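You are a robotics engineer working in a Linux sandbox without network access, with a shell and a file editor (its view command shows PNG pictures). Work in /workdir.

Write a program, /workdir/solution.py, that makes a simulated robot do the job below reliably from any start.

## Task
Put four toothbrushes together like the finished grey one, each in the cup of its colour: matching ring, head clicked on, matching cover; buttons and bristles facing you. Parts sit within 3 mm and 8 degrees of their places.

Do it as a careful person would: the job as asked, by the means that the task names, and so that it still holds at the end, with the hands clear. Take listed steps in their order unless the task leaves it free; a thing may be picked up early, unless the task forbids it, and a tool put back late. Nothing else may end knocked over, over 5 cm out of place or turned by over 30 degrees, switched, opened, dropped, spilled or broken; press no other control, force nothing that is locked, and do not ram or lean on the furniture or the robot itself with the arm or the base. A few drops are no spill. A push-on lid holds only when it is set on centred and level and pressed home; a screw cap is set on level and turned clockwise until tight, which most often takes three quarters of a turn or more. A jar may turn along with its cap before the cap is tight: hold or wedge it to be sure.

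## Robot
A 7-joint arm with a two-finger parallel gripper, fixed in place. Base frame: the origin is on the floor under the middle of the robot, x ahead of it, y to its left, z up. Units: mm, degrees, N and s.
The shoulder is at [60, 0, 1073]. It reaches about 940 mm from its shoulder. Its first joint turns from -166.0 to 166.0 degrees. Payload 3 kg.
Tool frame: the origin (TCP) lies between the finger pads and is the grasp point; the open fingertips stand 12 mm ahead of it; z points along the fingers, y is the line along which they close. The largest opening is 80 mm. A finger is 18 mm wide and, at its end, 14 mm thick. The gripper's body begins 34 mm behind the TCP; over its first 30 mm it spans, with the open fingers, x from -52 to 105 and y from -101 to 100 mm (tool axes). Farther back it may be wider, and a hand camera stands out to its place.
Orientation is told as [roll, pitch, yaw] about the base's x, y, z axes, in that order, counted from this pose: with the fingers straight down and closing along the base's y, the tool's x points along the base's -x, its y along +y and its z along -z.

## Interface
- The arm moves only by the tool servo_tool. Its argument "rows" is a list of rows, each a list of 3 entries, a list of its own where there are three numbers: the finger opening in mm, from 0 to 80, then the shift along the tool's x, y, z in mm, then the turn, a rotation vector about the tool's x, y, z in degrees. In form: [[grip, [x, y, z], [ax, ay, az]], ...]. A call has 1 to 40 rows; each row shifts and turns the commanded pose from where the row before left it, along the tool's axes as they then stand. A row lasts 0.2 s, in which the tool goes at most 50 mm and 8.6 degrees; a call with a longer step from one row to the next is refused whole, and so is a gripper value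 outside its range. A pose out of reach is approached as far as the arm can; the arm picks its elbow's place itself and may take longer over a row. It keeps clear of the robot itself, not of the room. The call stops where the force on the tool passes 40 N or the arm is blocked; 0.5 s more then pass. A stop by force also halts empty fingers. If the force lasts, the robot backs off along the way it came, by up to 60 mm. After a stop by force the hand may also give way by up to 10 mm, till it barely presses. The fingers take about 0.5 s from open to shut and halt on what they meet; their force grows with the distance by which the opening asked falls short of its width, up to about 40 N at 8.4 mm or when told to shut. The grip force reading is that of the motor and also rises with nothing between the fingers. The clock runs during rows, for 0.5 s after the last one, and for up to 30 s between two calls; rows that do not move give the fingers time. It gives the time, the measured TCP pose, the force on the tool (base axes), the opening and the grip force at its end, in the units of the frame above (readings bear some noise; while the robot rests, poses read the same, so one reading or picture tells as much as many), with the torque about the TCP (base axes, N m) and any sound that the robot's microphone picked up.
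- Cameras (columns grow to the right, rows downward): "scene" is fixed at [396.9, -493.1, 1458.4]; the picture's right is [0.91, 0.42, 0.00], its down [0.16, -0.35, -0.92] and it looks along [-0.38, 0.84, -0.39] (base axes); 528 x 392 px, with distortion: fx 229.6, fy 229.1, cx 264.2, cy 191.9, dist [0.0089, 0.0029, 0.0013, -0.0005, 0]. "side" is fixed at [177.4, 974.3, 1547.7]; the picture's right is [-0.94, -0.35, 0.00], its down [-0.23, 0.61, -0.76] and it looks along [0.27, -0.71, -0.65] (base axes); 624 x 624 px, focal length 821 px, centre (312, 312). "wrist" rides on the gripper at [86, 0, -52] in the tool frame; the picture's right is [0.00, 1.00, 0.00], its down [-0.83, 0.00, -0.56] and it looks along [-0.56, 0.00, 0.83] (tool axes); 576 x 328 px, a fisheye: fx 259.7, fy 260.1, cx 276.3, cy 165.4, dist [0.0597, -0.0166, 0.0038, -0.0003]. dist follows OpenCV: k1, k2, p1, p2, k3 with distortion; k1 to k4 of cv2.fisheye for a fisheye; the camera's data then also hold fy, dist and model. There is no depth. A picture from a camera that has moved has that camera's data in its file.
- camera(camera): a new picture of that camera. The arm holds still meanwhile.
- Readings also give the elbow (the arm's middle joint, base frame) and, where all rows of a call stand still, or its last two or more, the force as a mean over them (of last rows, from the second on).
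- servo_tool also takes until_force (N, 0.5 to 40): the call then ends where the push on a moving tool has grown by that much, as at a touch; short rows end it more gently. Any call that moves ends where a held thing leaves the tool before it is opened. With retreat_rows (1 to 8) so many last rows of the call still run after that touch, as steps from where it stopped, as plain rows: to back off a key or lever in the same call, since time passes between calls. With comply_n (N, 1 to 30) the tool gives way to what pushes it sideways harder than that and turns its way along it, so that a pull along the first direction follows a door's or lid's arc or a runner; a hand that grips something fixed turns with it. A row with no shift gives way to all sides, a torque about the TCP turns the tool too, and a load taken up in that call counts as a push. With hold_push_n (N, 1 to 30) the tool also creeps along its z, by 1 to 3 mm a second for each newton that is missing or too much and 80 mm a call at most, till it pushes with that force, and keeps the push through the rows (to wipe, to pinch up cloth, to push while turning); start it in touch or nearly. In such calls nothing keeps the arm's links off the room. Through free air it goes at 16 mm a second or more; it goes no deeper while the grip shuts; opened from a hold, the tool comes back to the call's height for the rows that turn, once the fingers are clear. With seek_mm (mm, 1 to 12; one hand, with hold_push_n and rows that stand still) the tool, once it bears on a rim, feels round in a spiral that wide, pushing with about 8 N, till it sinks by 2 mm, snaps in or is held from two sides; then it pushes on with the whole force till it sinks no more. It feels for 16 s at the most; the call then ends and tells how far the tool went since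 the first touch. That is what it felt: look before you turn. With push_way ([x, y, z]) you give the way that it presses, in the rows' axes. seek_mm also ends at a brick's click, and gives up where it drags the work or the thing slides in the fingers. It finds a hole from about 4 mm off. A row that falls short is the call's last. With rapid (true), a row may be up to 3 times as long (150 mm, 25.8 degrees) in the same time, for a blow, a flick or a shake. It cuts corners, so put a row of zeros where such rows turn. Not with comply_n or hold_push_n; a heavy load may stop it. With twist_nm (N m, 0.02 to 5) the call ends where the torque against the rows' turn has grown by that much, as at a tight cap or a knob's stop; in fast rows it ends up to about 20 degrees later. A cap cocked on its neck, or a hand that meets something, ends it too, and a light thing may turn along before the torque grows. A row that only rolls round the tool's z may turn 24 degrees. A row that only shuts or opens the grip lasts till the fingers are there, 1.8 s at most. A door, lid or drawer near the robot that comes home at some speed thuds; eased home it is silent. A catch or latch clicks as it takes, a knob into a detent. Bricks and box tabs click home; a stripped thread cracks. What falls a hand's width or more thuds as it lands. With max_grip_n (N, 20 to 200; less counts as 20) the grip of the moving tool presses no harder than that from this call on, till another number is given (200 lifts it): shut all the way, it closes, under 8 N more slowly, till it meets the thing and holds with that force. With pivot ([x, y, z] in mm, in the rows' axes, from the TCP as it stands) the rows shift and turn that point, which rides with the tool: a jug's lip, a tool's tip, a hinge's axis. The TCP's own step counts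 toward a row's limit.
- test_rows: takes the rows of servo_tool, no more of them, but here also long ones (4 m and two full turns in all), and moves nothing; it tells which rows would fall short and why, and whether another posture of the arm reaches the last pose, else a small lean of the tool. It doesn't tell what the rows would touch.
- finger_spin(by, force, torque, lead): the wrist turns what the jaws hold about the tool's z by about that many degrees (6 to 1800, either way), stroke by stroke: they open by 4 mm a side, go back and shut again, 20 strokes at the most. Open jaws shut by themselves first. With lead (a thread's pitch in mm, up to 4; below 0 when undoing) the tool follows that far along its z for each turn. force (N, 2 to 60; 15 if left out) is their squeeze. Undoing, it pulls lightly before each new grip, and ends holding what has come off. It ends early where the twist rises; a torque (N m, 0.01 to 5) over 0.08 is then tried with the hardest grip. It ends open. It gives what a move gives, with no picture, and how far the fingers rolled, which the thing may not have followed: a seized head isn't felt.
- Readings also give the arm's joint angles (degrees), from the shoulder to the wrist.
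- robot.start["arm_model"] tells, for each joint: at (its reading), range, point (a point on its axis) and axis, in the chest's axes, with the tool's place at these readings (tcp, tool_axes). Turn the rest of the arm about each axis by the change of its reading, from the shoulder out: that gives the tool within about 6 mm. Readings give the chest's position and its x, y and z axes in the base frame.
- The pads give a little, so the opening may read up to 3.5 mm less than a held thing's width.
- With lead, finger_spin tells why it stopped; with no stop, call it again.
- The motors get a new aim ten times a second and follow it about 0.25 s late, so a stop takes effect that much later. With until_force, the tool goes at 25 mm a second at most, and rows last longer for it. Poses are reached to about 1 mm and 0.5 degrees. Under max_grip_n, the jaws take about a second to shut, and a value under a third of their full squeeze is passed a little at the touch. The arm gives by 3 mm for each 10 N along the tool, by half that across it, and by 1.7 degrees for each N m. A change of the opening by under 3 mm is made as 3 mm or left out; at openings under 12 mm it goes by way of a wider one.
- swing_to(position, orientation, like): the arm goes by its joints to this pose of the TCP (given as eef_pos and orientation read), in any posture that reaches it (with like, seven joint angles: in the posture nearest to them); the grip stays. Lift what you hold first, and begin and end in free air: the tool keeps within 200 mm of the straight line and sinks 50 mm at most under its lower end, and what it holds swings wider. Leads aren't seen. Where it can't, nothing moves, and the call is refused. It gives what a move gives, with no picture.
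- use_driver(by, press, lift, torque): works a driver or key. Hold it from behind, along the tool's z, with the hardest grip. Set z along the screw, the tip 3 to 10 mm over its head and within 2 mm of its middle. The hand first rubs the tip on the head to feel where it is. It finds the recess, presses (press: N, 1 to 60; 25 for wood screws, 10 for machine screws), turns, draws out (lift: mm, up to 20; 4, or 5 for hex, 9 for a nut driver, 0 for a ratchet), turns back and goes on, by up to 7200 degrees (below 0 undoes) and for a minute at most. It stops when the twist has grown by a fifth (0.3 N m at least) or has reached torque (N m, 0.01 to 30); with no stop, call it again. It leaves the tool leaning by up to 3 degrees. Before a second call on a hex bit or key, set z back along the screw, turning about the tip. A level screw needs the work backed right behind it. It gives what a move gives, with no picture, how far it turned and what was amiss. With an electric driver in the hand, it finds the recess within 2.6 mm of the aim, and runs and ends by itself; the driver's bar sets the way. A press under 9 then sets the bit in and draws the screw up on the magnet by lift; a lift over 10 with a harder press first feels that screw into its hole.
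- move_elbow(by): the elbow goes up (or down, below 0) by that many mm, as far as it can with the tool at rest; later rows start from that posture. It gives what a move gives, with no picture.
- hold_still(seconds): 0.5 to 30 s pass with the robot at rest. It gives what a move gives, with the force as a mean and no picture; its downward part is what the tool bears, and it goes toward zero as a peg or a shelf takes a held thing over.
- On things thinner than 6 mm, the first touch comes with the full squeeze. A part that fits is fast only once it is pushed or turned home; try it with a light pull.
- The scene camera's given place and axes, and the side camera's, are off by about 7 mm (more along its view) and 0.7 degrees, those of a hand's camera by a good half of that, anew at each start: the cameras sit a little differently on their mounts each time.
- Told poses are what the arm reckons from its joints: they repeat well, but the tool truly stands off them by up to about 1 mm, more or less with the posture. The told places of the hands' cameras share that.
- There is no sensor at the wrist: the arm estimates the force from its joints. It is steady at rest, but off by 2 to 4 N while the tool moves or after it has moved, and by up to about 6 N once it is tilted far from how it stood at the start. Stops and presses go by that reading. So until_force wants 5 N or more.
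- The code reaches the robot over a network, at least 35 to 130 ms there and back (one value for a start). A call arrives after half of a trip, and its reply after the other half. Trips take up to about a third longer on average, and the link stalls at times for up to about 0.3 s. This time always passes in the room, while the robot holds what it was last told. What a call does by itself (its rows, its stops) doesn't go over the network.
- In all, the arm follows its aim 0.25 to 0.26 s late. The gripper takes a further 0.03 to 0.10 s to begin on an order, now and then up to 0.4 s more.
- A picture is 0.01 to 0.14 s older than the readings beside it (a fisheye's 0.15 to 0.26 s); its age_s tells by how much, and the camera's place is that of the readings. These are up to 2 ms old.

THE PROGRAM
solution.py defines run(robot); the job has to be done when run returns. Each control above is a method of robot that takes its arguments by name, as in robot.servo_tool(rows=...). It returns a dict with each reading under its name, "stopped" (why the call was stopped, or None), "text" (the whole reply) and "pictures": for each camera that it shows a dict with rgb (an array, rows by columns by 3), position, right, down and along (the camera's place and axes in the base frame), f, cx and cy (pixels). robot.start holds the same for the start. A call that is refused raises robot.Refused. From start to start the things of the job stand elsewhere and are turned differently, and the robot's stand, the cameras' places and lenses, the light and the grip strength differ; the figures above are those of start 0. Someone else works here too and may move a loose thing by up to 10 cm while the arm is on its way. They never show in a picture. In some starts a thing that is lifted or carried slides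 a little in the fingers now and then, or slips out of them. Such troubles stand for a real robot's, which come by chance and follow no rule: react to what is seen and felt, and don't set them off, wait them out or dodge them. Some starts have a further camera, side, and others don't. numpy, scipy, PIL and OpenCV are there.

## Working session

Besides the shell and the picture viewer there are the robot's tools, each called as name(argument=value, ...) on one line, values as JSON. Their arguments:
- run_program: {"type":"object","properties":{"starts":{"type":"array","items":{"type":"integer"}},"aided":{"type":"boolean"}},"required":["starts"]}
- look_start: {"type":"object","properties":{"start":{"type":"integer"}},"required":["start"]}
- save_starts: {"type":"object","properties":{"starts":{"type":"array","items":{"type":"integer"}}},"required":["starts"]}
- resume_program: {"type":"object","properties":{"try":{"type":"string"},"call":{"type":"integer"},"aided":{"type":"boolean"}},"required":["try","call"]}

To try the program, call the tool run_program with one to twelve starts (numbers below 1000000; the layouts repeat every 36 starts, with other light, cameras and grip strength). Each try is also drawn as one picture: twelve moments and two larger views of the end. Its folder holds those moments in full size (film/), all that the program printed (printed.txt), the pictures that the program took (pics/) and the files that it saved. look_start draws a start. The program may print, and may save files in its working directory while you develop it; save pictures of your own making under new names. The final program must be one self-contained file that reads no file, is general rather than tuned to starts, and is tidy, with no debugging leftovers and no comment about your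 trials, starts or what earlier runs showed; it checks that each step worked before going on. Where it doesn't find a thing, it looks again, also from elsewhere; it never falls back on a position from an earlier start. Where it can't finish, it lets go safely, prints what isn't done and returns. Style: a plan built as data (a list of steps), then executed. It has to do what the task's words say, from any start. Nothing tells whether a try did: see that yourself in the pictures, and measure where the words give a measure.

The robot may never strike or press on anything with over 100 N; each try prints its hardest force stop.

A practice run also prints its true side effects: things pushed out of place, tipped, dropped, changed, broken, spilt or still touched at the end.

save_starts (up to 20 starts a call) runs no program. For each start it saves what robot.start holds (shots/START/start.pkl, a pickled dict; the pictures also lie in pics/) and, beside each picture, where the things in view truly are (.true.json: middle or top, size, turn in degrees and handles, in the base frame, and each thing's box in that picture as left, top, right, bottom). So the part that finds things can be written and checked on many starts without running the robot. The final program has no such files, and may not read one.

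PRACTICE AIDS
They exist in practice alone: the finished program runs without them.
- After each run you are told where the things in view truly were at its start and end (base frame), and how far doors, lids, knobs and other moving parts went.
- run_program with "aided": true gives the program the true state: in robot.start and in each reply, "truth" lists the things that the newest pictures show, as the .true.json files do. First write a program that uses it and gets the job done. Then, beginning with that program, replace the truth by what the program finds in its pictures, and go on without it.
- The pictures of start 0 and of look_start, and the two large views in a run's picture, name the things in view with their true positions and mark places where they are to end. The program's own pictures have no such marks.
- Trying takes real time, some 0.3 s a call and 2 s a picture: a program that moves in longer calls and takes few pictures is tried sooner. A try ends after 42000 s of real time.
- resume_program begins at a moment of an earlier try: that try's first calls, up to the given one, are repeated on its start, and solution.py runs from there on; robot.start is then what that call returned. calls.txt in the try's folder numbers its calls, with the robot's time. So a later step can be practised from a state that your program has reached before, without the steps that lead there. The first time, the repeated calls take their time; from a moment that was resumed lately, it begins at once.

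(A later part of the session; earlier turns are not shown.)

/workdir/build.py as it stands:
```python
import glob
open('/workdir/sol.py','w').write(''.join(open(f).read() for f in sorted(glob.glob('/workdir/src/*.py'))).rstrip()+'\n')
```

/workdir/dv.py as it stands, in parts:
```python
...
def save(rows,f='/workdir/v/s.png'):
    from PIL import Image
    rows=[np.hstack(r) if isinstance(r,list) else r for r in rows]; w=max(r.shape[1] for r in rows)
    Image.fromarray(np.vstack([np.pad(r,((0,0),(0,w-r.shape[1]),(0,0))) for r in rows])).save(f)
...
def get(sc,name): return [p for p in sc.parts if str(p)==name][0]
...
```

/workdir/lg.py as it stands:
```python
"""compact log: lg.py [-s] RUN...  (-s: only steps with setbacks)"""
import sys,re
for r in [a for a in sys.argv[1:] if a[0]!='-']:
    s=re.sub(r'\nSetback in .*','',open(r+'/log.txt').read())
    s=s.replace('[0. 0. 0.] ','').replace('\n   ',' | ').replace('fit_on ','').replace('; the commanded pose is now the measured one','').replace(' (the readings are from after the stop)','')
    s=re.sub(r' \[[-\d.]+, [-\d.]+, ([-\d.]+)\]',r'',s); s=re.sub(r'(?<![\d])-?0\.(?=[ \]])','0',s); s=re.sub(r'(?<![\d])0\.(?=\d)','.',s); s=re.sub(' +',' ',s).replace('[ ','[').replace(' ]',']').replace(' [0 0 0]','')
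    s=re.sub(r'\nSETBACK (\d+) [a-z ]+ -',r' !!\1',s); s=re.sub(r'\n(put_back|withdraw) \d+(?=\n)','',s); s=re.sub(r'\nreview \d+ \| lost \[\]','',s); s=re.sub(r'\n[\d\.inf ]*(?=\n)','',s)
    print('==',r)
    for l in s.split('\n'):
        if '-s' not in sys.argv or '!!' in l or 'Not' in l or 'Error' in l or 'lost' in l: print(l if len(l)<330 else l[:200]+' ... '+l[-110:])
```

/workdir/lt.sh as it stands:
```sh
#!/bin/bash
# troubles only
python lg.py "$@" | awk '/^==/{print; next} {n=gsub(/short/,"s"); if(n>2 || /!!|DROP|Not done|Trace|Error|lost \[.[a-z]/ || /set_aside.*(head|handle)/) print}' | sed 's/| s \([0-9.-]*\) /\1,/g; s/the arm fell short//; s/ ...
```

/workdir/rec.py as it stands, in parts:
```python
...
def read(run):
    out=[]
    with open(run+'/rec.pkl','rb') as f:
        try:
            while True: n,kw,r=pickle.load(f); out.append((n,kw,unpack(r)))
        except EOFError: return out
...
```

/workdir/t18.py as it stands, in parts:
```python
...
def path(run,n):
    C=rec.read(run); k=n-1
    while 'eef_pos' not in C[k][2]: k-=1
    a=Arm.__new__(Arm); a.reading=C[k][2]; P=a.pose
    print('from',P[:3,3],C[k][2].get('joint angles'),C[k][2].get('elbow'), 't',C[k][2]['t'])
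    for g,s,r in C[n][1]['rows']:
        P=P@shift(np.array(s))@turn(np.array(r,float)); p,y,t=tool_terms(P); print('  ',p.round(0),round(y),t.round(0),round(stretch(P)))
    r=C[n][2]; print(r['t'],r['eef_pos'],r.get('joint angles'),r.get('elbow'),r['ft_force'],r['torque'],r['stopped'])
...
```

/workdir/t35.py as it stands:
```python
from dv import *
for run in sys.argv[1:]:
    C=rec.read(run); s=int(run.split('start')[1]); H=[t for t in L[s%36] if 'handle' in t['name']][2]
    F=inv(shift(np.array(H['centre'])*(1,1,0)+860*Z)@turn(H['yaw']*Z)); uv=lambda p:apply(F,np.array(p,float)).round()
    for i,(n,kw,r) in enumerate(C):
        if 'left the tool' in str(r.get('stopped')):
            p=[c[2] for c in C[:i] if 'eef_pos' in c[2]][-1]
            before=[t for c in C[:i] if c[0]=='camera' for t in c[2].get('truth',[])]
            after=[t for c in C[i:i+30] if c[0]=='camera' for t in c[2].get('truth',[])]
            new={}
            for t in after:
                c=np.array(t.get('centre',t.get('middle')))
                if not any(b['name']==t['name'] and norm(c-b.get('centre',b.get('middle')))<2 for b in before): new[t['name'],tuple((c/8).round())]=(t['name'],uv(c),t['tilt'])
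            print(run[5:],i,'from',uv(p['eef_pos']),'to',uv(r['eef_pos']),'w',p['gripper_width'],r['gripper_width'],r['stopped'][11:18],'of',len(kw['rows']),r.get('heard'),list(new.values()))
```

run_program(starts=[109,110,112,114,115,116,118,120,121,124,125,127], aided=true)

```text
start 109: the program ran to its end; ended at 766 s after 358 calls; force stops 0; side effects: none; picture: runs/029_start109/film.png
truly, at the start (base frame, mm): toothbrush handle middle [467.0, 506.0, 950.0], turned -45.0 degrees; marker ring middle [299.0, 414.0, 864.0], turned 89.0 degrees; bristle cover middle [304.0, 475.0, 882.0], turned 122.0 degrees; toothbrush handle middle [428.0, 545.0, 950.0], turned -45.0 degrees; marker ring middle [517.0, 511.0, 864.0], turned -134.0 degrees; bristle cover middle [266.0, 494.0, 882.0], turned 33.0 degrees; toothbrush handle middle [388.0, 585.0, 950.0], turned -45.0 degrees; marker ring middle [621.0, 366.0, 864.0], turned 142.0 degrees; bristle cover middle [511.0, 409.0, 873.0], turned -104.0 degrees; toothbrush handle middle [507.0, 466.0, 950.0], turned -45.0 degrees; marker ring middle [397.0, 429.0, 872.0], turned -40.0 degrees; bristle cover middle [414.0, 301.0, 874.0], turned 92.0 degrees; brush head middle [349.0, 546.0, 910.0], turned -45.0 degrees; brush head middle [389.0, 507.0, 910.0], turned -45.0 degrees; brush head middle [429.0, 467.0, 910.0], turned -45.0 degrees; brush head middle [468.0, 428.0, 910.0], turned -45.0 degrees
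truly, at the end (base frame, mm): toothbrush handle middle [527.0, 351.0, 958.0], turned -45.0 degrees; marker ring middle [527.0, 351.0, 1015.0], turned 148.0 degrees; bristle cover middle [525.0, 347.0, 1092.0], turned 135.0 degrees; toothbrush handle middle [562.0, 315.0, 958.0], turned -44.0 degrees; marker ring middle [563.0, 314.0, 1015.0], turned 51.0 degrees; bristle cover middle [560.0, 311.0, 1092.0], turned -45.0 degrees; toothbrush handle middle [598.0, 279.0, 958.0], turned -45.0 degrees; marker ring middle [597.0, 280.0, 1015.0], turned -98.0 degrees; bristle cover middle [595.0, 277.0, 1092.0], turned -45.0 degrees; toothbrush handle middle [632.0, 244.0, 958.0], turned -46.0 degrees; marker ring middle [633.0, 245.0, 1015.0], turned -162.0 degrees; bristle cover middle [629.0, 242.0, 1092.0], turned 135.0 degrees; brush head middle [525.0, 349.0, 1062.0], turned -45.0 degrees; brush head middle [560.0, 313.0, 1062.0], turned -44.0 degrees; brush head middle [596.0, 278.0, 1062.0], turned -45.0 degrees; brush head middle [630.0, 243.0, 1062.0], turned -45.0 degrees

start 110: the program ran to its end; ended at 693 s after 352 calls; force stops 0; side effects: none; picture: runs/029_start110/film.png
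truly, at the start (base frame, mm): toothbrush handle middle [503.0, 470.0, 950.0], turned -45.0 degrees; marker ring middle [410.0, 402.0, 872.0], turned 4.0 degrees; bristle cover middle [395.0, 308.0, 870.0], turned -69.0 degrees; toothbrush handle middle [463.0, 510.0, 950.0], turned -45.0 degrees; marker ring middle [468.0, 324.0, 872.0], turned -180.0 degrees; bristle cover middle [344.0, 347.0, 874.0], turned -131.0 degrees; toothbrush handle middle [424.0, 549.0, 950.0], turned -45.0 degrees; marker ring middle [486.0, 243.0, 864.0], turned 57.0 degrees; bristle cover middle [509.0, 211.0, 874.0], turned -62.0 degrees; toothbrush handle middle [542.0, 431.0, 950.0], turned -45.0 degrees; marker ring middle [330.0, 472.0, 872.0], turned -126.0 degrees; bristle cover middle [628.0, 401.0, 874.0], turned 73.0 degrees; brush head middle [385.0, 511.0, 910.0], turned -45.0 degrees; brush head middle [425.0, 471.0, 910.0], turned -45.0 degrees; brush head middle [464.0, 432.0, 910.0], turned -45.0 degrees; brush head middle [504.0, 392.0, 910.0], turned -45.0 degrees
truly, at the end (base frame, mm): toothbrush handle middle [563.0, 315.0, 958.0], turned -45.0 degrees; marker ring middle [563.0, 316.0, 1015.0], turned 64.0 degrees; bristle cover middle [560.0, 312.0, 1092.0], turned 136.0 degrees; toothbrush handle middle [598.0, 280.0, 958.0], turned -45.0 degrees; marker ring middle [599.0, 280.0, 1015.0], turned 135.0 degrees; bristle cover middle [595.0, 277.0, 1092.0], turned -45.0 degrees; toothbrush handle middle [633.0, 244.0, 958.0], turned -45.0 degrees; marker ring middle [633.0, 244.0, 1015.0], turned 72.0 degrees; bristle cover middle [631.0, 241.0, 1092.0], turned -45.0 degrees; toothbrush handle middle [668.0, 209.0, 958.0], turned -44.0 degrees; marker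 ring middle [668.0, 209.0, 1015.0], turned -159.0 degrees; bristle cover middle [665.0, 207.0, 1092.0], turned -45.0 degrees; brush head middle [561.0, 313.0, 1062.0], turned -39.0 degrees; brush head middle [596.0, 278.0, 1062.0], turned -45.0 degrees; brush head middle [631.0, 243.0, 1062.0], turned -45.0 degrees; brush head middle [666.0, 207.0, 1062.0], turned -45.0 degrees

start 112: the program ran to its end; ended at 774 s after 387 calls; force stops 1, the hardest at 40 N; side effects: none; picture: runs/029_start112/film.png
truly, at the start (base frame, mm): toothbrush handle middle [440.0, 543.0, 950.0], turned -45.0 degrees; marker ring middle [468.0, 245.0, 864.0], turned 11.0 degrees; bristle cover middle [302.0, 398.0, 874.0], turned 153.0 degrees; toothbrush handle middle [401.0, 583.0, 950.0], turned -45.0 degrees; marker ring middle [394.0, 324.0, 864.0], turned -79.0 degrees; bristle cover middle [580.0, 425.0, 874.0], turned 136.0 degrees; toothbrush handle middle [362.0, 623.0, 950.0], turned -45.0 degrees; marker ring middle [320.0, 471.0, 872.0], turned -92.0 degrees; bristle cover middle [439.0, 309.0, 874.0], turned 103.0 degrees; toothbrush handle middle [480.0, 503.0, 950.0], turned -45.0 degrees; marker ring middle [223.0, 492.0, 864.0], turned 161.0 degrees; bristle cover middle [290.0, 629.0, 869.0], turned -155.0 degrees; brush head middle [323.0, 584.0, 910.0], turned -45.0 degrees; brush head middle [362.0, 544.0, 910.0], turned -45.0 degrees; brush head middle [402.0, 505.0, 910.0], turned -45.0 degrees; brush head middle [441.0, 465.0, 910.0], turned -45.0 degrees
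truly, at the end (base frame, mm): toothbrush handle middle [491.0, 385.0, 958.0], turned -45.0 degrees; marker ring middle [491.0, 386.0, 1015.0], turned 41.0 degrees; bristle cover middle [488.0, 382.0, 1092.0], turned 135.0 degrees; toothbrush handle middle [526.0, 350.0, 958.0], turned -46.0 degrees; marker ring middle [527.0, 351.0, 1015.0], turned 28.0 degrees; bristle cover middle [524.0, 347.0, 1092.0], turned -45.0 degrees; toothbrush handle middle [561.0, 315.0, 958.0], turned -44.0 degrees; marker ring middle [561.0, 315.0, 1015.0], turned -67.0 degrees; bristle cover middle [559.0, 312.0, 1092.0], turned 135.0 degrees; toothbrush handle middle [597.0, 280.0, 958.0], turned -45.0 degrees; marker ring middle [597.0, 280.0, 1015.0], turned -155.0 degrees; bristle cover middle [595.0, 277.0, 1092.0], turned 135.0 degrees; brush head middle [489.0, 383.0, 1062.0], turned -45.0 degrees; brush head middle [525.0, 348.0, 1062.0], turned -45.0 degrees; brush head middle [560.0, 313.0, 1062.0], turned -45.0 degrees; brush head middle [595.0, 278.0, 1062.0], turned -45.0 degrees

start 114: the program ran to its end; ended at 699 s after 345 calls; force stops 0; side effects: none; picture: runs/029_start114/film.png
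truly, at the start (base frame, mm): toothbrush handle middle [609.0, 506.0, 950.0], turned -45.0 degrees; marker ring middle [445.0, 385.0, 864.0], turned -85.0 degrees; bristle cover middle [605.0, 312.0, 874.0], turned 148.0 degrees; toothbrush handle middle [569.0, 545.0, 950.0], turned -45.0 degrees; marker ring middle [716.0, 417.0, 864.0], turned 54.0 degrees; bristle cover middle [461.0, 441.0, 882.0], turned -14.0 degrees; toothbrush handle middle [530.0, 585.0, 950.0], turned -45.0 degrees; marker ring middle [582.0, 273.0, 864.0], turned 66.0 degrees; bristle cover middle [653.0, 221.0, 874.0], turned 138.0 degrees; toothbrush handle middle [648.0, 466.0, 950.0], turned -45.0 degrees; marker ring middle [499.0, 350.0, 864.0], turned -2.0 degrees; bristle cover middle [394.0, 455.0, 874.0], turned -65.0 degrees; brush head middle [491.0, 546.0, 910.0], turned -45.0 degrees; brush head middle [531.0, 507.0, 910.0], turned -45.0 degrees; brush head middle [570.0, 467.0, 910.0], turned -45.0 degrees; brush head middle [610.0, 427.0, 910.0], turned -45.0 degrees
truly, at the end (base frame, mm): toothbrush handle middle [668.0, 349.0, 958.0], turned -45.0 degrees; marker ring middle [668.0, 350.0, 1015.0], turned -28.0 degrees; bristle cover middle [665.0, 346.0, 1092.0], turned 135.0 degrees; toothbrush handle middle [704.0, 315.0, 958.0], turned -45.0 degrees; marker ring middle [705.0, 315.0, 1015.0], turned -96.0 degrees; bristle cover middle [701.0, 312.0, 1092.0], turned 135.0 degrees; toothbrush handle middle [738.0, 279.0, 958.0], turned -44.0 degrees; marker ring middle [739.0, 279.0, 1015.0], turned 27.0 degrees; bristle cover middle [735.0, 277.0, 1092.0], turned 136.0 degrees; toothbrush handle middle [774.0, 244.0, 958.0], turned -45.0 degrees; marker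 ring middle [774.0, 245.0, 1015.0], turned 130.0 degrees; bristle cover middle [771.0, 241.0, 1092.0], turned 135.0 degrees; brush head middle [666.0, 348.0, 1062.0], turned -45.0 degrees; brush head middle [702.0, 313.0, 1062.0], turned -45.0 degrees; brush head middle [737.0, 277.0, 1062.0], turned -45.0 degrees; brush head middle [772.0, 243.0, 1062.0], turned -45.0 degrees

start 115: the program ran to its end; ended at 665 s after 328 calls; force stops 0; side effects: none; picture: runs/029_start115/film.png
truly, at the start (base frame, mm): toothbrush handle middle [502.0, 627.0, 950.0], turned -42.0 degrees; marker ring middle [298.0, 539.0, 864.0], turned 84.0 degrees; bristle cover middle [404.0, 436.0, 874.0], turned -38.0 degrees; toothbrush handle middle [460.0, 664.0, 950.0], turned -42.0 degrees; marker ring middle [486.0, 419.0, 864.0], turned 4.0 degrees; bristle cover middle [428.0, 473.0, 882.0], turned 136.0 degrees; toothbrush handle middle [418.0, 702.0, 950.0], turned -42.0 degrees; marker ring middle [455.0, 377.0, 864.0], turned 105.0 degrees; bristle cover middle [370.0, 459.0, 874.0], turned 51.0 degrees; toothbrush handle middle [543.0, 590.0, 950.0], turned -42.0 degrees; marker ring middle [325.0, 507.0, 864.0], turned 115.0 degrees; bristle cover middle [595.0, 545.0, 874.0], turned 12.0 degrees; brush head middle [382.0, 661.0, 910.0], turned -42.0 degrees; brush head middle [424.0, 624.0, 910.0], turned -42.0 degrees; brush head middle [465.0, 586.0, 910.0], turned -42.0 degrees; brush head middle [507.0, 549.0, 910.0], turned -42.0 degrees
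truly, at the end (base frame, mm): toothbrush handle middle [562.0, 455.0, 958.0], turned -45.0 degrees; marker ring middle [562.0, 456.0, 1015.0], turned 128.0 degrees; bristle cover middle [560.0, 452.0, 1092.0], turned -45.0 degrees; toothbrush handle middle [597.0, 421.0, 958.0], turned -45.0 degrees; marker ring middle [597.0, 421.0, 1015.0], turned 94.0 degrees; bristle cover middle [595.0, 417.0, 1092.0], turned 135.0 degrees; toothbrush handle middle [633.0, 386.0, 958.0], turned -45.0 degrees; marker ring middle [632.0, 386.0, 1015.0], turned 135.0 degrees; bristle cover middle [629.0, 383.0, 1092.0], turned -45.0 degrees; toothbrush handle middle [668.0, 349.0, 958.0], turned -45.0 degrees; marker ring middle [668.0, 350.0, 1015.0], turned 115.0 degrees; bristle cover middle [665.0, 347.0, 1092.0], turned -45.0 degrees; brush head middle [560.0, 454.0, 1062.0], turned -45.0 degrees; brush head middle [595.0, 419.0, 1062.0], turned -45.0 degrees; brush head middle [631.0, 384.0, 1062.0], turned -45.0 degrees; brush head middle [666.0, 348.0, 1062.0], turned -45.0 degrees

start 116: the program ran to its end; ended at 956 s after 439 calls; force stops 0; side effects: none; picture: runs/029_start116/film.png
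truly, at the start (base frame, mm): toothbrush handle middle [467.0, 576.0, 950.0], turned -45.0 degrees; marker ring middle [259.0, 561.0, 872.0], turned -87.0 degrees; bristle cover middle [337.0, 549.0, 882.0], turned -102.0 degrees; toothbrush handle middle [428.0, 616.0, 950.0], turned -45.0 degrees; marker ring middle [472.0, 312.0, 864.0], turned 103.0 degrees; bristle cover middle [597.0, 505.0, 874.0], turned 21.0 degrees; toothbrush handle middle [388.0, 655.0, 950.0], turned -45.0 degrees; marker ring middle [330.0, 491.0, 872.0], turned 118.0 degrees; bristle cover middle [479.0, 450.0, 869.0], turned -4.0 degrees; toothbrush handle middle [507.0, 537.0, 950.0], turned -45.0 degrees; marker ring middle [453.0, 357.0, 864.0], turned -149.0 degrees; bristle cover middle [303.0, 626.0, 874.0], turned 140.0 degrees; brush head middle [350.0, 617.0, 910.0], turned -45.0 degrees; brush head middle [389.0, 577.0, 910.0], turned -45.0 degrees; brush head middle [429.0, 538.0, 910.0], turned -45.0 degrees; brush head middle [468.0, 498.0, 910.0], turned -45.0 degrees
truly, at the end (base frame, mm): toothbrush handle middle [526.0, 421.0, 958.0], turned -45.0 degrees; marker ring middle [527.0, 422.0, 1015.0], turned -87.0 degrees; bristle cover middle [524.0, 418.0, 1092.0], turned -45.0 degrees; toothbrush handle middle [562.0, 386.0, 958.0], turned -45.0 degrees; marker ring middle [562.0, 386.0, 1015.0], turned 134.0 degrees; bristle cover middle [559.0, 383.0, 1092.0], turned -45.0 degrees; toothbrush handle middle [598.0, 350.0, 958.0], turned -46.0 degrees; marker ring middle [598.0, 350.0, 1015.0], turned 111.0 degrees; bristle cover middle [595.0, 346.0, 1092.0], turned -45.0 degrees; toothbrush handle middle [632.0, 314.0, 958.0], turned -44.0 degrees;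 marker ring middle [632.0, 314.0, 1015.0], turned 137.0 degrees; bristle cover middle [629.0, 312.0, 1092.0], turned 135.0 degrees; brush head middle [524.0, 419.0, 1062.0], turned -45.0 degrees; brush head middle [560.0, 384.0, 1062.0], turned -45.0 degrees; brush head middle [596.0, 348.0, 1062.0], turned -47.0 degrees; brush head middle [630.0, 312.0, 1062.0], turned -45.0 degrees

start 118: the program ran to its end; ended at 683 s after 345 calls; force stops 0; side effects: none; picture: runs/029_start118/film.png
truly, at the start (base frame, mm): toothbrush handle middle [503.0, 541.0, 950.0], turned -45.0 degrees; marker ring middle [681.0, 405.0, 864.0], turned 20.0 degrees; bristle cover middle [400.0, 436.0, 882.0], turned 134.0 degrees; toothbrush handle middle [463.0, 581.0, 950.0], turned -45.0 degrees; marker ring middle [426.0, 325.0, 864.0], turned 30.0 degrees; bristle cover middle [359.0, 526.0, 882.0], turned 50.0 degrees; toothbrush handle middle [424.0, 620.0, 950.0], turned -45.0 degrees; marker ring middle [456.0, 438.0, 872.0], turned -166.0 degrees; bristle cover middle [495.0, 421.0, 882.0], turned 30.0 degrees; toothbrush handle middle [542.0, 501.0, 950.0], turned -45.0 degrees; marker ring middle [268.0, 496.0, 864.0], turned 116.0 degrees; bristle cover middle [483.0, 320.0, 874.0], turned 41.0 degrees; brush head middle [385.0, 582.0, 910.0], turned -45.0 degrees; brush head middle [425.0, 542.0, 910.0], turned -45.0 degrees; brush head middle [464.0, 502.0, 910.0], turned -45.0 degrees; brush head middle [504.0, 463.0, 910.0], turned -45.0 degrees
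truly, at the end (base frame, mm): toothbrush handle middle [562.0, 386.0, 958.0], turned -45.0 degrees; marker ring middle [562.0, 386.0, 1015.0], turned 49.0 degrees; bristle cover middle [560.0, 382.0, 1092.0], turned 135.0 degrees; toothbrush handle middle [598.0, 350.0, 958.0], turned -45.0 degrees; marker ring middle [598.0, 351.0, 1015.0], turned 69.0 degrees; bristle cover middle [595.0, 347.0, 1092.0], turned 135.0 degrees; toothbrush handle middle [633.0, 315.0, 958.0], turned -45.0 degrees; marker ring middle [633.0, 315.0, 1015.0], turned 125.0 degrees; bristle cover middle [630.0, 312.0, 1092.0], turned -45.0 degrees; toothbrush handle middle [668.0, 279.0, 958.0], turned -45.0 degrees; marker ring middle [668.0, 280.0, 1015.0], turned 146.0 degrees; bristle cover middle [666.0, 276.0, 1092.0], turned 135.0 degrees; brush head middle [560.0, 384.0, 1062.0], turned -45.0 degrees; brush head middle [596.0, 348.0, 1062.0], turned -45.0 degrees; brush head middle [631.0, 313.0, 1062.0], turned -45.0 degrees; brush head middle [666.0, 278.0, 1062.0], turned -45.0 degrees

start 120: the program ran to its end; ended at 660 s after 328 calls; force stops 0; side effects: none; picture: runs/029_start120/film.png
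truly, at the start (base frame, mm): toothbrush handle middle [432.0, 470.0, 950.0], turned -45.0 degrees; marker ring middle [586.0, 368.0, 864.0], turned 72.0 degrees; bristle cover middle [247.0, 366.0, 874.0], turned -176.0 degrees; toothbrush handle middle [392.0, 510.0, 950.0], turned -45.0 degrees; marker ring middle [462.0, 226.0, 864.0], turned -107.0 degrees; bristle cover middle [397.0, 238.0, 874.0], turned -47.0 degrees; toothbrush handle middle [353.0, 549.0, 950.0], turned -45.0 degrees; marker ring middle [534.0, 382.0, 864.0], turned 38.0 degrees; bristle cover middle [355.0, 407.0, 882.0], turned 19.0 degrees; toothbrush handle middle [472.0, 431.0, 950.0], turned -45.0 degrees; marker ring middle [322.0, 367.0, 872.0], turned 76.0 degrees; bristle cover middle [205.0, 431.0, 874.0], turned 103.0 degrees; brush head middle [314.0, 511.0, 910.0], turned -45.0 degrees; brush head middle [354.0, 471.0, 910.0], turned -45.0 degrees; brush head middle [394.0, 432.0, 910.0], turned -45.0 degrees; brush head middle [433.0, 392.0, 910.0], turned -45.0 degrees
truly, at the end (base frame, mm): toothbrush handle middle [492.0, 315.0, 958.0], turned -46.0 degrees; marker ring middle [492.0, 315.0, 1015.0], turned 73.0 degrees; bristle cover middle [489.0, 312.0, 1092.0], turned 135.0 degrees; toothbrush handle middle [527.0, 279.0, 958.0], turned -47.0 degrees; marker ring middle [527.0, 278.0, 1015.0], turned -77.0 degrees; bristle cover middle [524.0, 276.0, 1092.0], turned -45.0 degrees; toothbrush handle middle [562.0, 243.0, 958.0], turned -45.0 degrees; marker ring middle [563.0, 244.0, 1015.0], turned -6.0 degrees; bristle cover middle [559.0, 241.0, 1092.0], turned -45.0 degrees; toothbrush handle middle [597.0, 209.0, 958.0], turned -45.0 degrees; marker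 ring middle [597.0, 209.0, 1015.0], turned 101.0 degrees; bristle cover middle [594.0, 206.0, 1092.0], turned -45.0 degrees; brush head middle [490.0, 313.0, 1062.0], turned -45.0 degrees; brush head middle [525.0, 277.0, 1062.0], turned -45.0 degrees; brush head middle [560.0, 242.0, 1062.0], turned -45.0 degrees; brush head middle [595.0, 207.0, 1062.0], turned -45.0 degrees

start 121: the program ran to its end; ended at 1269 s after 619 calls; force stops 0; side effects: none; picture: runs/029_start121/film.png
truly, at the start (base frame, mm): toothbrush handle middle [504.0, 485.0, 950.0], turned -44.0 degrees; marker ring middle [380.0, 378.0, 872.0], turned -179.0 degrees; bristle cover middle [440.0, 334.0, 882.0], turned 27.0 degrees; toothbrush handle middle [463.0, 524.0, 950.0], turned -44.0 degrees; marker ring middle [301.0, 400.0, 864.0], turned 128.0 degrees; bristle cover middle [405.0, 299.0, 874.0], turned -42.0 degrees; toothbrush handle middle [423.0, 562.0, 950.0], turned -44.0 degrees; marker ring middle [545.0, 383.0, 864.0], turned -47.0 degrees; bristle cover middle [468.0, 278.0, 874.0], turned 17.0 degrees; toothbrush handle middle [544.0, 446.0, 950.0], turned -44.0 degrees; marker ring middle [543.0, 222.0, 864.0], turned 156.0 degrees; bristle cover middle [623.0, 365.0, 874.0], turned 129.0 degrees; brush head middle [385.0, 523.0, 910.0], turned -44.0 degrees; brush head middle [425.0, 484.0, 910.0], turned -44.0 degrees; brush head middle [466.0, 446.0, 910.0], turned -44.0 degrees; brush head middle [506.0, 407.0, 910.0], turned -44.0 degrees
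truly, at the end (base frame, mm): toothbrush handle middle [562.0, 315.0, 958.0], turned -46.0 degrees; marker ring middle [561.0, 315.0, 1015.0], turned -154.0 degrees; bristle cover middle [559.0, 311.0, 1092.0], turned 135.0 degrees; toothbrush handle middle [597.0, 279.0, 958.0], turned -49.0 degrees; marker ring middle [596.0, 279.0, 1015.0], turned 165.0 degrees; bristle cover middle [594.0, 276.0, 1092.0], turned -45.0 degrees; toothbrush handle middle [633.0, 244.0, 958.0], turned -46.0 degrees; marker ring middle [634.0, 245.0, 1015.0], turned 24.0 degrees; bristle cover middle [631.0, 241.0, 1092.0], turned 135.0 degrees; toothbrush handle middle [668.0, 209.0, 958.0], turned -45.0 degrees; marker ring middle [668.0, 209.0, 1015.0], turned 96.0 degrees; bristle cover middle [665.0, 207.0, 1092.0], turned 135.0 degrees; brush head middle [560.0, 313.0, 1062.0], turned -45.0 degrees; brush head middle [595.0, 277.0, 1062.0], turned -45.0 degrees; brush head middle [632.0, 243.0, 1062.0], turned -45.0 degrees; brush head middle [666.0, 207.0, 1062.0], turned -45.0 degrees

start 124: the program ran to its end; ended at 1557 s after 830 calls; force stops 0; side effects: none; picture: runs/029_start124/film.png
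truly, at the start (base frame, mm): toothbrush handle middle [467.0, 576.0, 950.0], turned -45.0 degrees; marker ring middle [331.0, 496.0, 872.0], turned 85.0 degrees; bristle cover middle [429.0, 390.0, 874.0], turned 29.0 degrees; toothbrush handle middle [428.0, 616.0, 950.0], turned -45.0 degrees; marker ring middle [388.0, 456.0, 872.0], turned 128.0 degrees; bristle cover middle [344.0, 419.0, 874.0], turned -33.0 degrees; toothbrush handle middle [388.0, 656.0, 950.0], turned -45.0 degrees; marker ring middle [463.0, 351.0, 864.0], turned -47.0 degrees; bristle cover middle [312.0, 634.0, 874.0], turned 27.0 degrees; toothbrush handle middle [507.0, 537.0, 950.0], turned -45.0 degrees; marker ring middle [270.0, 594.0, 864.0], turned 36.0 degrees; bristle cover middle [351.0, 547.0, 882.0], turned -5.0 degrees; brush head middle [349.0, 617.0, 910.0], turned -45.0 degrees; brush head middle [389.0, 578.0, 910.0], turned -45.0 degrees; brush head middle [429.0, 538.0, 910.0], turned -45.0 degrees; brush head middle [468.0, 498.0, 910.0], turned -45.0 degrees
truly, at the end (base frame, mm): toothbrush handle middle [527.0, 421.0, 958.0], turned -45.0 degrees; marker ring middle [528.0, 421.0, 1015.0], turned 115.0 degrees; bristle cover middle [524.0, 418.0, 1092.0], turned 135.0 degrees; toothbrush handle middle [243.0, 953.0, 12.0], turned 90.0 degrees; marker ring middle [388.0, 456.0, 872.0], turned 128.0 degrees; bristle cover middle [344.0, 419.0, 874.0], turned -33.0 degrees; toothbrush handle middle [597.0, 350.0, 958.0], turned -48.0 degrees; marker ring middle [597.0, 350.0, 1015.0], turned 45.0 degrees; bristle cover middle [594.0, 347.0, 1092.0], turned -45.0 degrees; toothbrush handle middle [632.0, 315.0, 958.0], turned -49.0 degrees; marker ring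 middle [632.0, 315.0, 1015.0], turned -26.0 degrees; bristle cover middle [629.0, 312.0, 1092.0], turned -45.0 degrees; brush head middle [525.0, 419.0, 1062.0], turned -45.0 degrees; brush head middle [389.0, 581.0, 910.0], turned -144.0 degrees; brush head middle [595.0, 348.0, 1062.0], turned -45.0 degrees; brush head middle [630.0, 313.0, 1062.0], turned -44.0 degrees

start 125: the program ran to its end; ended at 798 s after 386 calls; force stops 0; side effects: none; picture: runs/029_start125/film.png
truly, at the start (base frame, mm): toothbrush handle middle [503.0, 400.0, 950.0], turned -45.0 degrees; marker ring middle [406.0, 325.0, 872.0], turned 59.0 degrees; bristle cover middle [346.0, 274.0, 869.0], turned 37.0 degrees; toothbrush handle middle [463.0, 439.0, 950.0], turned -45.0 degrees; marker ring middle [392.0, 238.0, 864.0], turned -87.0 degrees; bristle cover middle [681.0, 261.0, 874.0], turned 79.0 degrees; toothbrush handle middle [424.0, 479.0, 950.0], turned -45.0 degrees; marker ring middle [641.0, 295.0, 864.0], turned -103.0 degrees; bristle cover middle [604.0, 321.0, 874.0], turned -121.0 degrees; toothbrush handle middle [542.0, 360.0, 950.0], turned -45.0 degrees; marker ring middle [469.0, 286.0, 872.0], turned 78.0 degrees; bristle cover middle [444.0, 179.0, 874.0], turned 147.0 degrees; brush head middle [385.0, 440.0, 910.0], turned -45.0 degrees; brush head middle [425.0, 401.0, 910.0], turned -45.0 degrees; brush head middle [464.0, 361.0, 910.0], turned -45.0 degrees; brush head middle [504.0, 321.0, 910.0], turned -45.0 degrees
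truly, at the end (base frame, mm): toothbrush handle middle [562.0, 244.0, 958.0], turned -45.0 degrees; marker ring middle [563.0, 244.0, 1015.0], turned 31.0 degrees; bristle cover middle [560.0, 241.0, 1092.0], turned 135.0 degrees; toothbrush handle middle [597.0, 209.0, 958.0], turned -45.0 degrees; marker ring middle [598.0, 209.0, 1015.0], turned -132.0 degrees; bristle cover middle [595.0, 206.0, 1092.0], turned -45.0 degrees; toothbrush handle middle [633.0, 173.0, 958.0], turned -46.0 degrees; marker ring middle [633.0, 174.0, 1015.0], turned 180.0 degrees; bristle cover middle [630.0, 170.0, 1092.0], turned 135.0 degrees; toothbrush handle middle [668.0, 138.0, 958.0], turned -46.0 degrees; marker ring middle [668.0, 139.0, 1015.0], turned -59.0 degrees; bristle cover middle [665.0, 135.0, 1092.0], turned 135.0 degrees; brush head middle [560.0, 242.0, 1062.0], turned -45.0 degrees; brush head middle [595.0, 207.0, 1062.0], turned -45.0 degrees; brush head middle [631.0, 172.0, 1062.0], turned -45.0 degrees; brush head middle [666.0, 136.0, 1062.0], turned -45.0 degrees

start 127: the program ran to its end; ended at 862 s after 421 calls; force stops 0; side effects: none; picture: runs/029_start127/film.png
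truly, at the start (base frame, mm): toothbrush handle middle [609.0, 506.0, 950.0], turned -45.0 degrees; marker ring middle [569.0, 397.0, 872.0], turned 120.0 degrees; bristle cover middle [399.0, 426.0, 874.0], turned -57.0 degrees; toothbrush handle middle [569.0, 545.0, 950.0], turned -45.0 degrees; marker ring middle [464.0, 520.0, 872.0], turned 120.0 degrees; bristle cover middle [665.0, 213.0, 874.0], turned 150.0 degrees; toothbrush handle middle [530.0, 585.0, 950.0], turned -45.0 degrees; marker ring middle [520.0, 342.0, 870.0], turned -45.0 degrees; bristle cover middle [795.0, 352.0, 874.0], turned -25.0 degrees; toothbrush handle middle [648.0, 466.0, 950.0], turned -45.0 degrees; marker ring middle [488.0, 365.0, 864.0], turned 46.0 degrees; bristle cover middle [770.0, 392.0, 874.0], turned 122.0 degrees; brush head middle [491.0, 546.0, 910.0], turned -45.0 degrees; brush head middle [531.0, 507.0, 910.0], turned -45.0 degrees; brush head middle [570.0, 467.0, 910.0], turned -45.0 degrees; brush head middle [610.0, 427.0, 910.0], turned -45.0 degrees
truly, at the end (base frame, mm): toothbrush handle middle [669.0, 350.0, 958.0], turned -45.0 degrees; marker ring middle [669.0, 350.0, 1015.0], turned 121.0 degrees; bristle cover middle [665.0, 347.0, 1092.0], turned -45.0 degrees; toothbrush handle middle [703.0, 314.0, 958.0], turned -49.0 degrees; marker ring middle [704.0, 314.0, 1015.0], turned -106.0 degrees; bristle cover middle [700.0, 311.0, 1092.0], turned 135.0 degrees; toothbrush handle middle [738.0, 279.0, 958.0], turned -44.0 degrees; marker ring middle [738.0, 280.0, 1015.0], turned -27.0 degrees; bristle cover middle [735.0, 277.0, 1092.0], turned -45.0 degrees; toothbrush handle middle [774.0, 244.0, 958.0], turned -45.0 degrees;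 marker ring middle [774.0, 244.0, 1015.0], turned 180.0 degrees; bristle cover middle [772.0, 240.0, 1092.0], turned -45.0 degrees; brush head middle [667.0, 348.0, 1062.0], turned -45.0 degrees; brush head middle [701.0, 312.0, 1062.0], turned -45.0 degrees; brush head middle [737.0, 277.0, 1062.0], turned -45.0 degrees; brush head middle [773.0, 242.0, 1062.0], turned -45.0 degrees
```

```bash
cd /workdir; ls hack.py 2>&1; ./lt.sh runs/029_start* | cut -c1-200; python t35.py runs/029_start* | cut -c1-300
```

```text
ls: cannot access 'hack.py': No such file or directory
== runs/029_start109
== runs/029_start110
== runs/029_start112
== runs/029_start114
== runs/029_start115
== runs/029_start116
yellow ring yellow 135 | grasp 8 14 [(90, 0), (90, 0)] | w 17.3 | hold .8 .21 [0 0 -1.6] [0 .5 0] | track .74 [-1.2 -.4 0] 31.6,31.1,1.6,| seen .53 [-.2 -.2 .4]
pink ring pink 238 !!243 it is not where it was
review 243 | lost ['pink ring']
== runs/029_start118
== runs/029_start120
== runs/029_start121
set_aside blue cover 57 | grasp 5 16 [(39, 0), (60, 0)] | w 17.6 !!66 the arm fell s ( 8: the held thing left the tool)
teal handle teal 208 | grasp 26 116 [(121, 40), (120, 40)] | w 23.9 48.8,48.9,48.8,48.8,48.9,48.9,48.4,48.3,48.2,48.5,|  ...  47.8,47.7,47.6,18.7,-1.1,| seen .04 !!265 it is not seen in its place
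set_aside teal handle 294 | grasp 134 20 [(157, 25), (0, 30)] | w 26.5
set_aside teal handle 343 | grasp 42 106 [(177, 42), (90, 50)] | w 26.0
== runs/029_start124
pink handle pink 91 | grasp 26 116 [(135, 40), (135, 40)] | w 24.1 51.3,51.3,51.4,51.6,52.1,52.2,51.7,52.0,51.9,51.8,...,ort 54.6 55.0,55.1,55.4,55.4,55.4,55.5,!!164 it does not go on
review 172 | lost ['pink handle']
blue cover blue 277 | grasp 14 16 [(85, 10), (45, 10)] | w 17.7 !!288 the arm fell s ( 8: the held thing left the tool)
blue cover blue 341 !!341 there is no room to grasp it
yellow cover yellow 387 | grasp 19 23 [(118, 10), (45, 10)] | w 17.7 23.9,23.8,23.8,23.8,23.6,23.7,25.5,25.5,25.5,25.5,23.7,23.7,23.5,23.4,23.2,23.3,-.7,| seen .83 [-.1 0 -1.]
Not done: the pink brush lacks its handle, ring, head, cover.
== runs/029_start125
== runs/029_start127
set_aside yellow ring 125 !!134 it is not where it was
review 134 | lost ['yellow ring']
029_start121 66 from [282.  -3.  16.] to [281.  -3.  66.] w 17.6 9.2 row 8:  of 9 None [('bristle cover', array([329.,  11.,   9.]), 90)]
029_start124 288 from [  50. -103.   74.] to [173. -93. 185.] w 17.7 0.0 row 8:  of 22 thud [('bristle cover', array([206., -18.,  14.]), 180)]
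```

```bash
cd /workdir && python lg.py runs/029_start110 | grep -i "teal" | cut -c1-220
```

```text
teal handle teal 145 | grasp 26 116 [(120, 40), (120, 40)] | w 23.8 | short .4 | seen .62 [-.5 -.3 0]
teal ring teal 217 | grasp 9 14 [(40, 0), (100, 0)] | w 18.1 | track .67 [-.4 .2 0] | short .8 | seen .52 [-.1 -.2 1.1]
square teal 272 | track .94 [.3 -.1 0] | spin 1.9
white head teal 274 | grasp 6 68 [(45, 0), (45, 0)] | w 12.8 | track .61 | short 6.8 | short 6.6 | push 20 snap | seen .47 [.7 .2 0]
set_aside teal cover 310 | grasp 44 23 [(21, 15), (120, 62)] | w 17.4
teal cover teal 331 | grasp 6 16 [(29, 0), (135, 0)] | w 20.6 | short -.1 | seen 1.0 [-.1 .3 0] [0 0 1.]
```

```bash
cd /workdir && python tl.py runs/029_start124 96 112 -c | cut -c1-170; python tl.py runs/029_start124 160 175 -c | cut -c1-170;  python tl.py runs/029_start121 213 226 -c | cut -c1-170; python - <<'E'
import sys; sys.path.insert(0,'/workdir')
import rec,numpy as np,cv2
from PIL import Image
ims=[]
for run,a in (('runs/029_start124',100),('runs/029_start121',217),('runs/029_start120',154)):
    C=rec.read(run); 
    if '120' in run: a=[i for i in range(100,300) if C[i][0]=='servo_tool' and 23.5<C[i][2]['gripper_width']<24.5][0]
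    ns=[i for i in range(a,a+40) if C[i][0]=='camera']; print(ns[:2])
    ims.append(np.hstack([C[n][2]['pictures']['wrist']['rgb'] for n in ns[:2]]))
Image.fromarray(np.vstack(ims)).save('v/s.png')
E
```

```text
      101 toothbrush handle [428. 615. 951.] {'yaw': -57.0, 'tilt': 0}
      103 toothbrush handle [547. 374. 959.] {'yaw': -56.0, 'tilt': 14}
      103 brush head [389. 581. 910.] {'yaw': -142.0, 'tilt': 0}
      167 toothbrush handle [415. 621. 965.] {'yaw': -62.0, 'tilt': 9}
170 thud None
      175 toothbrush handle [243. 953.  12.] {'yaw': 90.0, 'tilt': 91}
      218 toothbrush handle [502. 483. 979.] {'yaw': -51.0, 'tilt': 2}
      218 bristle cover [353. 446. 877.] {'yaw': 145.0, 'tilt': 90}
      220 toothbrush handle [559. 319. 986.] {'yaw': -53.0, 'tilt': 11}
[101, 103]
[218, 220]
[102, 107]
```

View /workdir/v/s.png

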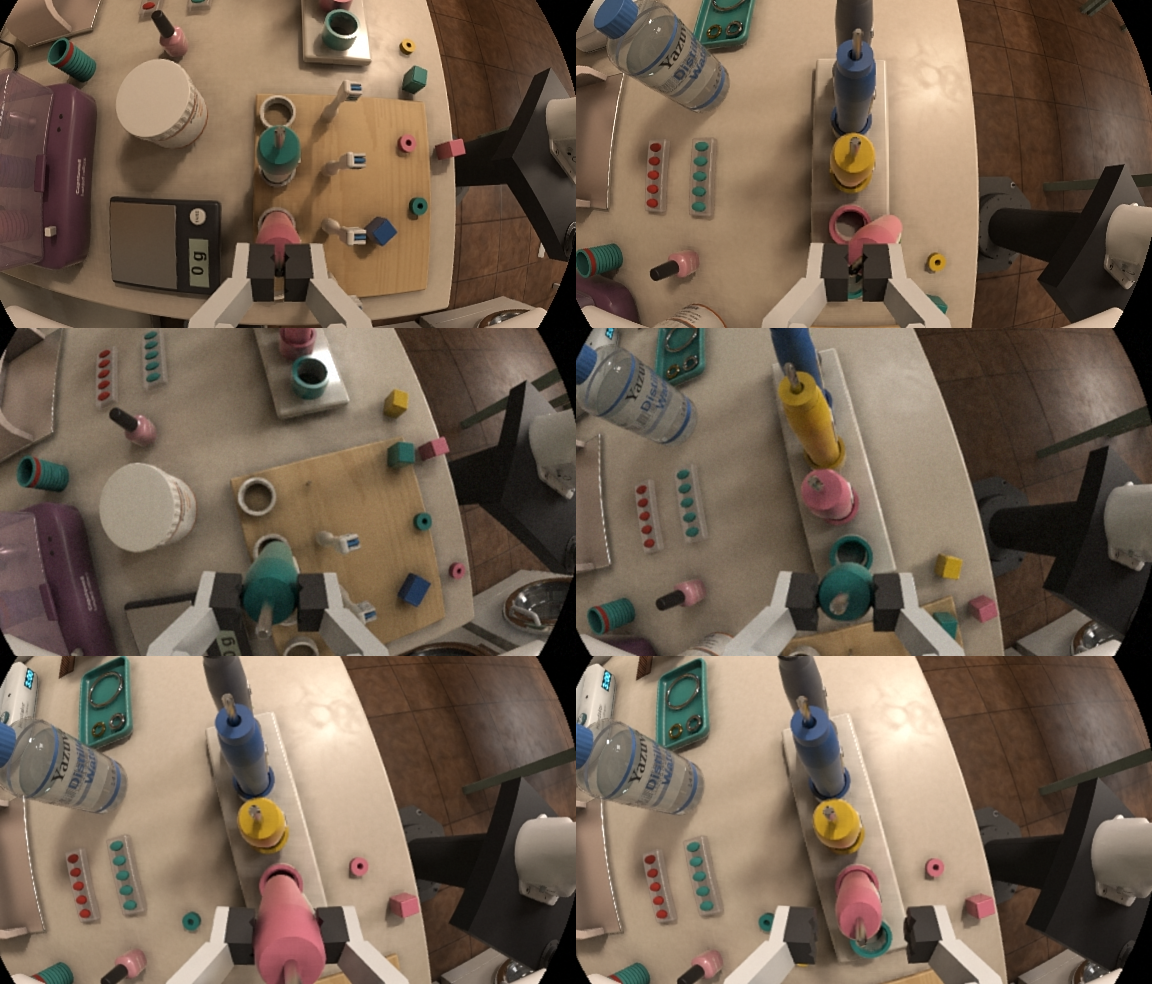

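```bash
cd /workdir && cat > t64.py <<'E'
"""all handle carries: openings and true slide"""
from dv import *
import os
out=[]
for run in sorted(glob.glob('runs/02[3-9]_start*')):
    C=rec.read(run)
    if C[0][2].get('t',1)>0: continue
    for i,(n,kw,r) in enumerate(C):
        if n=='servo_tool' and len(kw['rows'])==4 and kw['rows'][0][0]==0 and kw['max_grip_n']==200 and r['gripper_width']>20 and r['eef_pos'][2]>960 and C[i-1][0]=='servo_tool' and C[i-1][2]['gripper_width']>30:
            cams=[j for j in range(i,min(i+8,len(C))) if C[j][0]=='camera'][:2]
            if len(cams)<2: continue
            row=[r['gripper_width']]; p0=np.array(r['eef_pos']); info=[]
            for j in cams:
                q=[c[2] for c in C[:j] if 'eef_pos' in c[2]][-1]; row.append(q['gripper_width'])
                T=[t for t in C[j][2].get('truth',[]) if t['name']=='toothbrush handle']
                if not T: continue
                t=min(T,key=lambda t:norm(np.array(t['centre'][:2])-q['eef_pos'][:2]))
                info.append((round(q['eef_pos'][2]-p0[2]-(t['centre'][2]-950.5)),t['tilt'],t['yaw']))
            out.append((run,i,cams,row,info))
            if abs(row[0]-row[2])>.5 or any(abs(a[0])>2 or a[1]>2 for a in info): print(run[5:],i,row,info)
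d=np.array([o[3] for o in out]); print(len(out),np.percentile(d[:,0]-d[:,1],[1,10,50,90,95]),np.percentile(d[:,0]-d[:,2],[1,10,50,90,95]))
pickle.dump(out,open('carries.pkl','wb'))
E
timeout 570 python t64.py
```

```text
026_start22 64 [24.0, 21.8, 21.8] [(19, 1, -47.0), (19, 1, -48.0)]
027_start20 603 [22.5, 22.5, 22.5] [(0, 17, -49.0), (1, 2, 147.0)]
027_start3 143 [24.1, 24.1, 23.8] [(1, 0, -45.0), (2, 3, -46.0)]
028_start9 188 [23.8, 23.8, 23.2] [(-1, 0, -45.0), (2, 0, -46.0)]
029_start121 216 [23.9, 21.4, 21.3] [(22, 2, -51.0), (21, 11, -53.0)]
029_start124 99 [24.1, 3.7, 5.4] [(51, 0, -57.0), (50, 14, -56.0)]
128 [0. 0. 0. 0. 0.] [0.  0.  0.  0.1 0.3]
```

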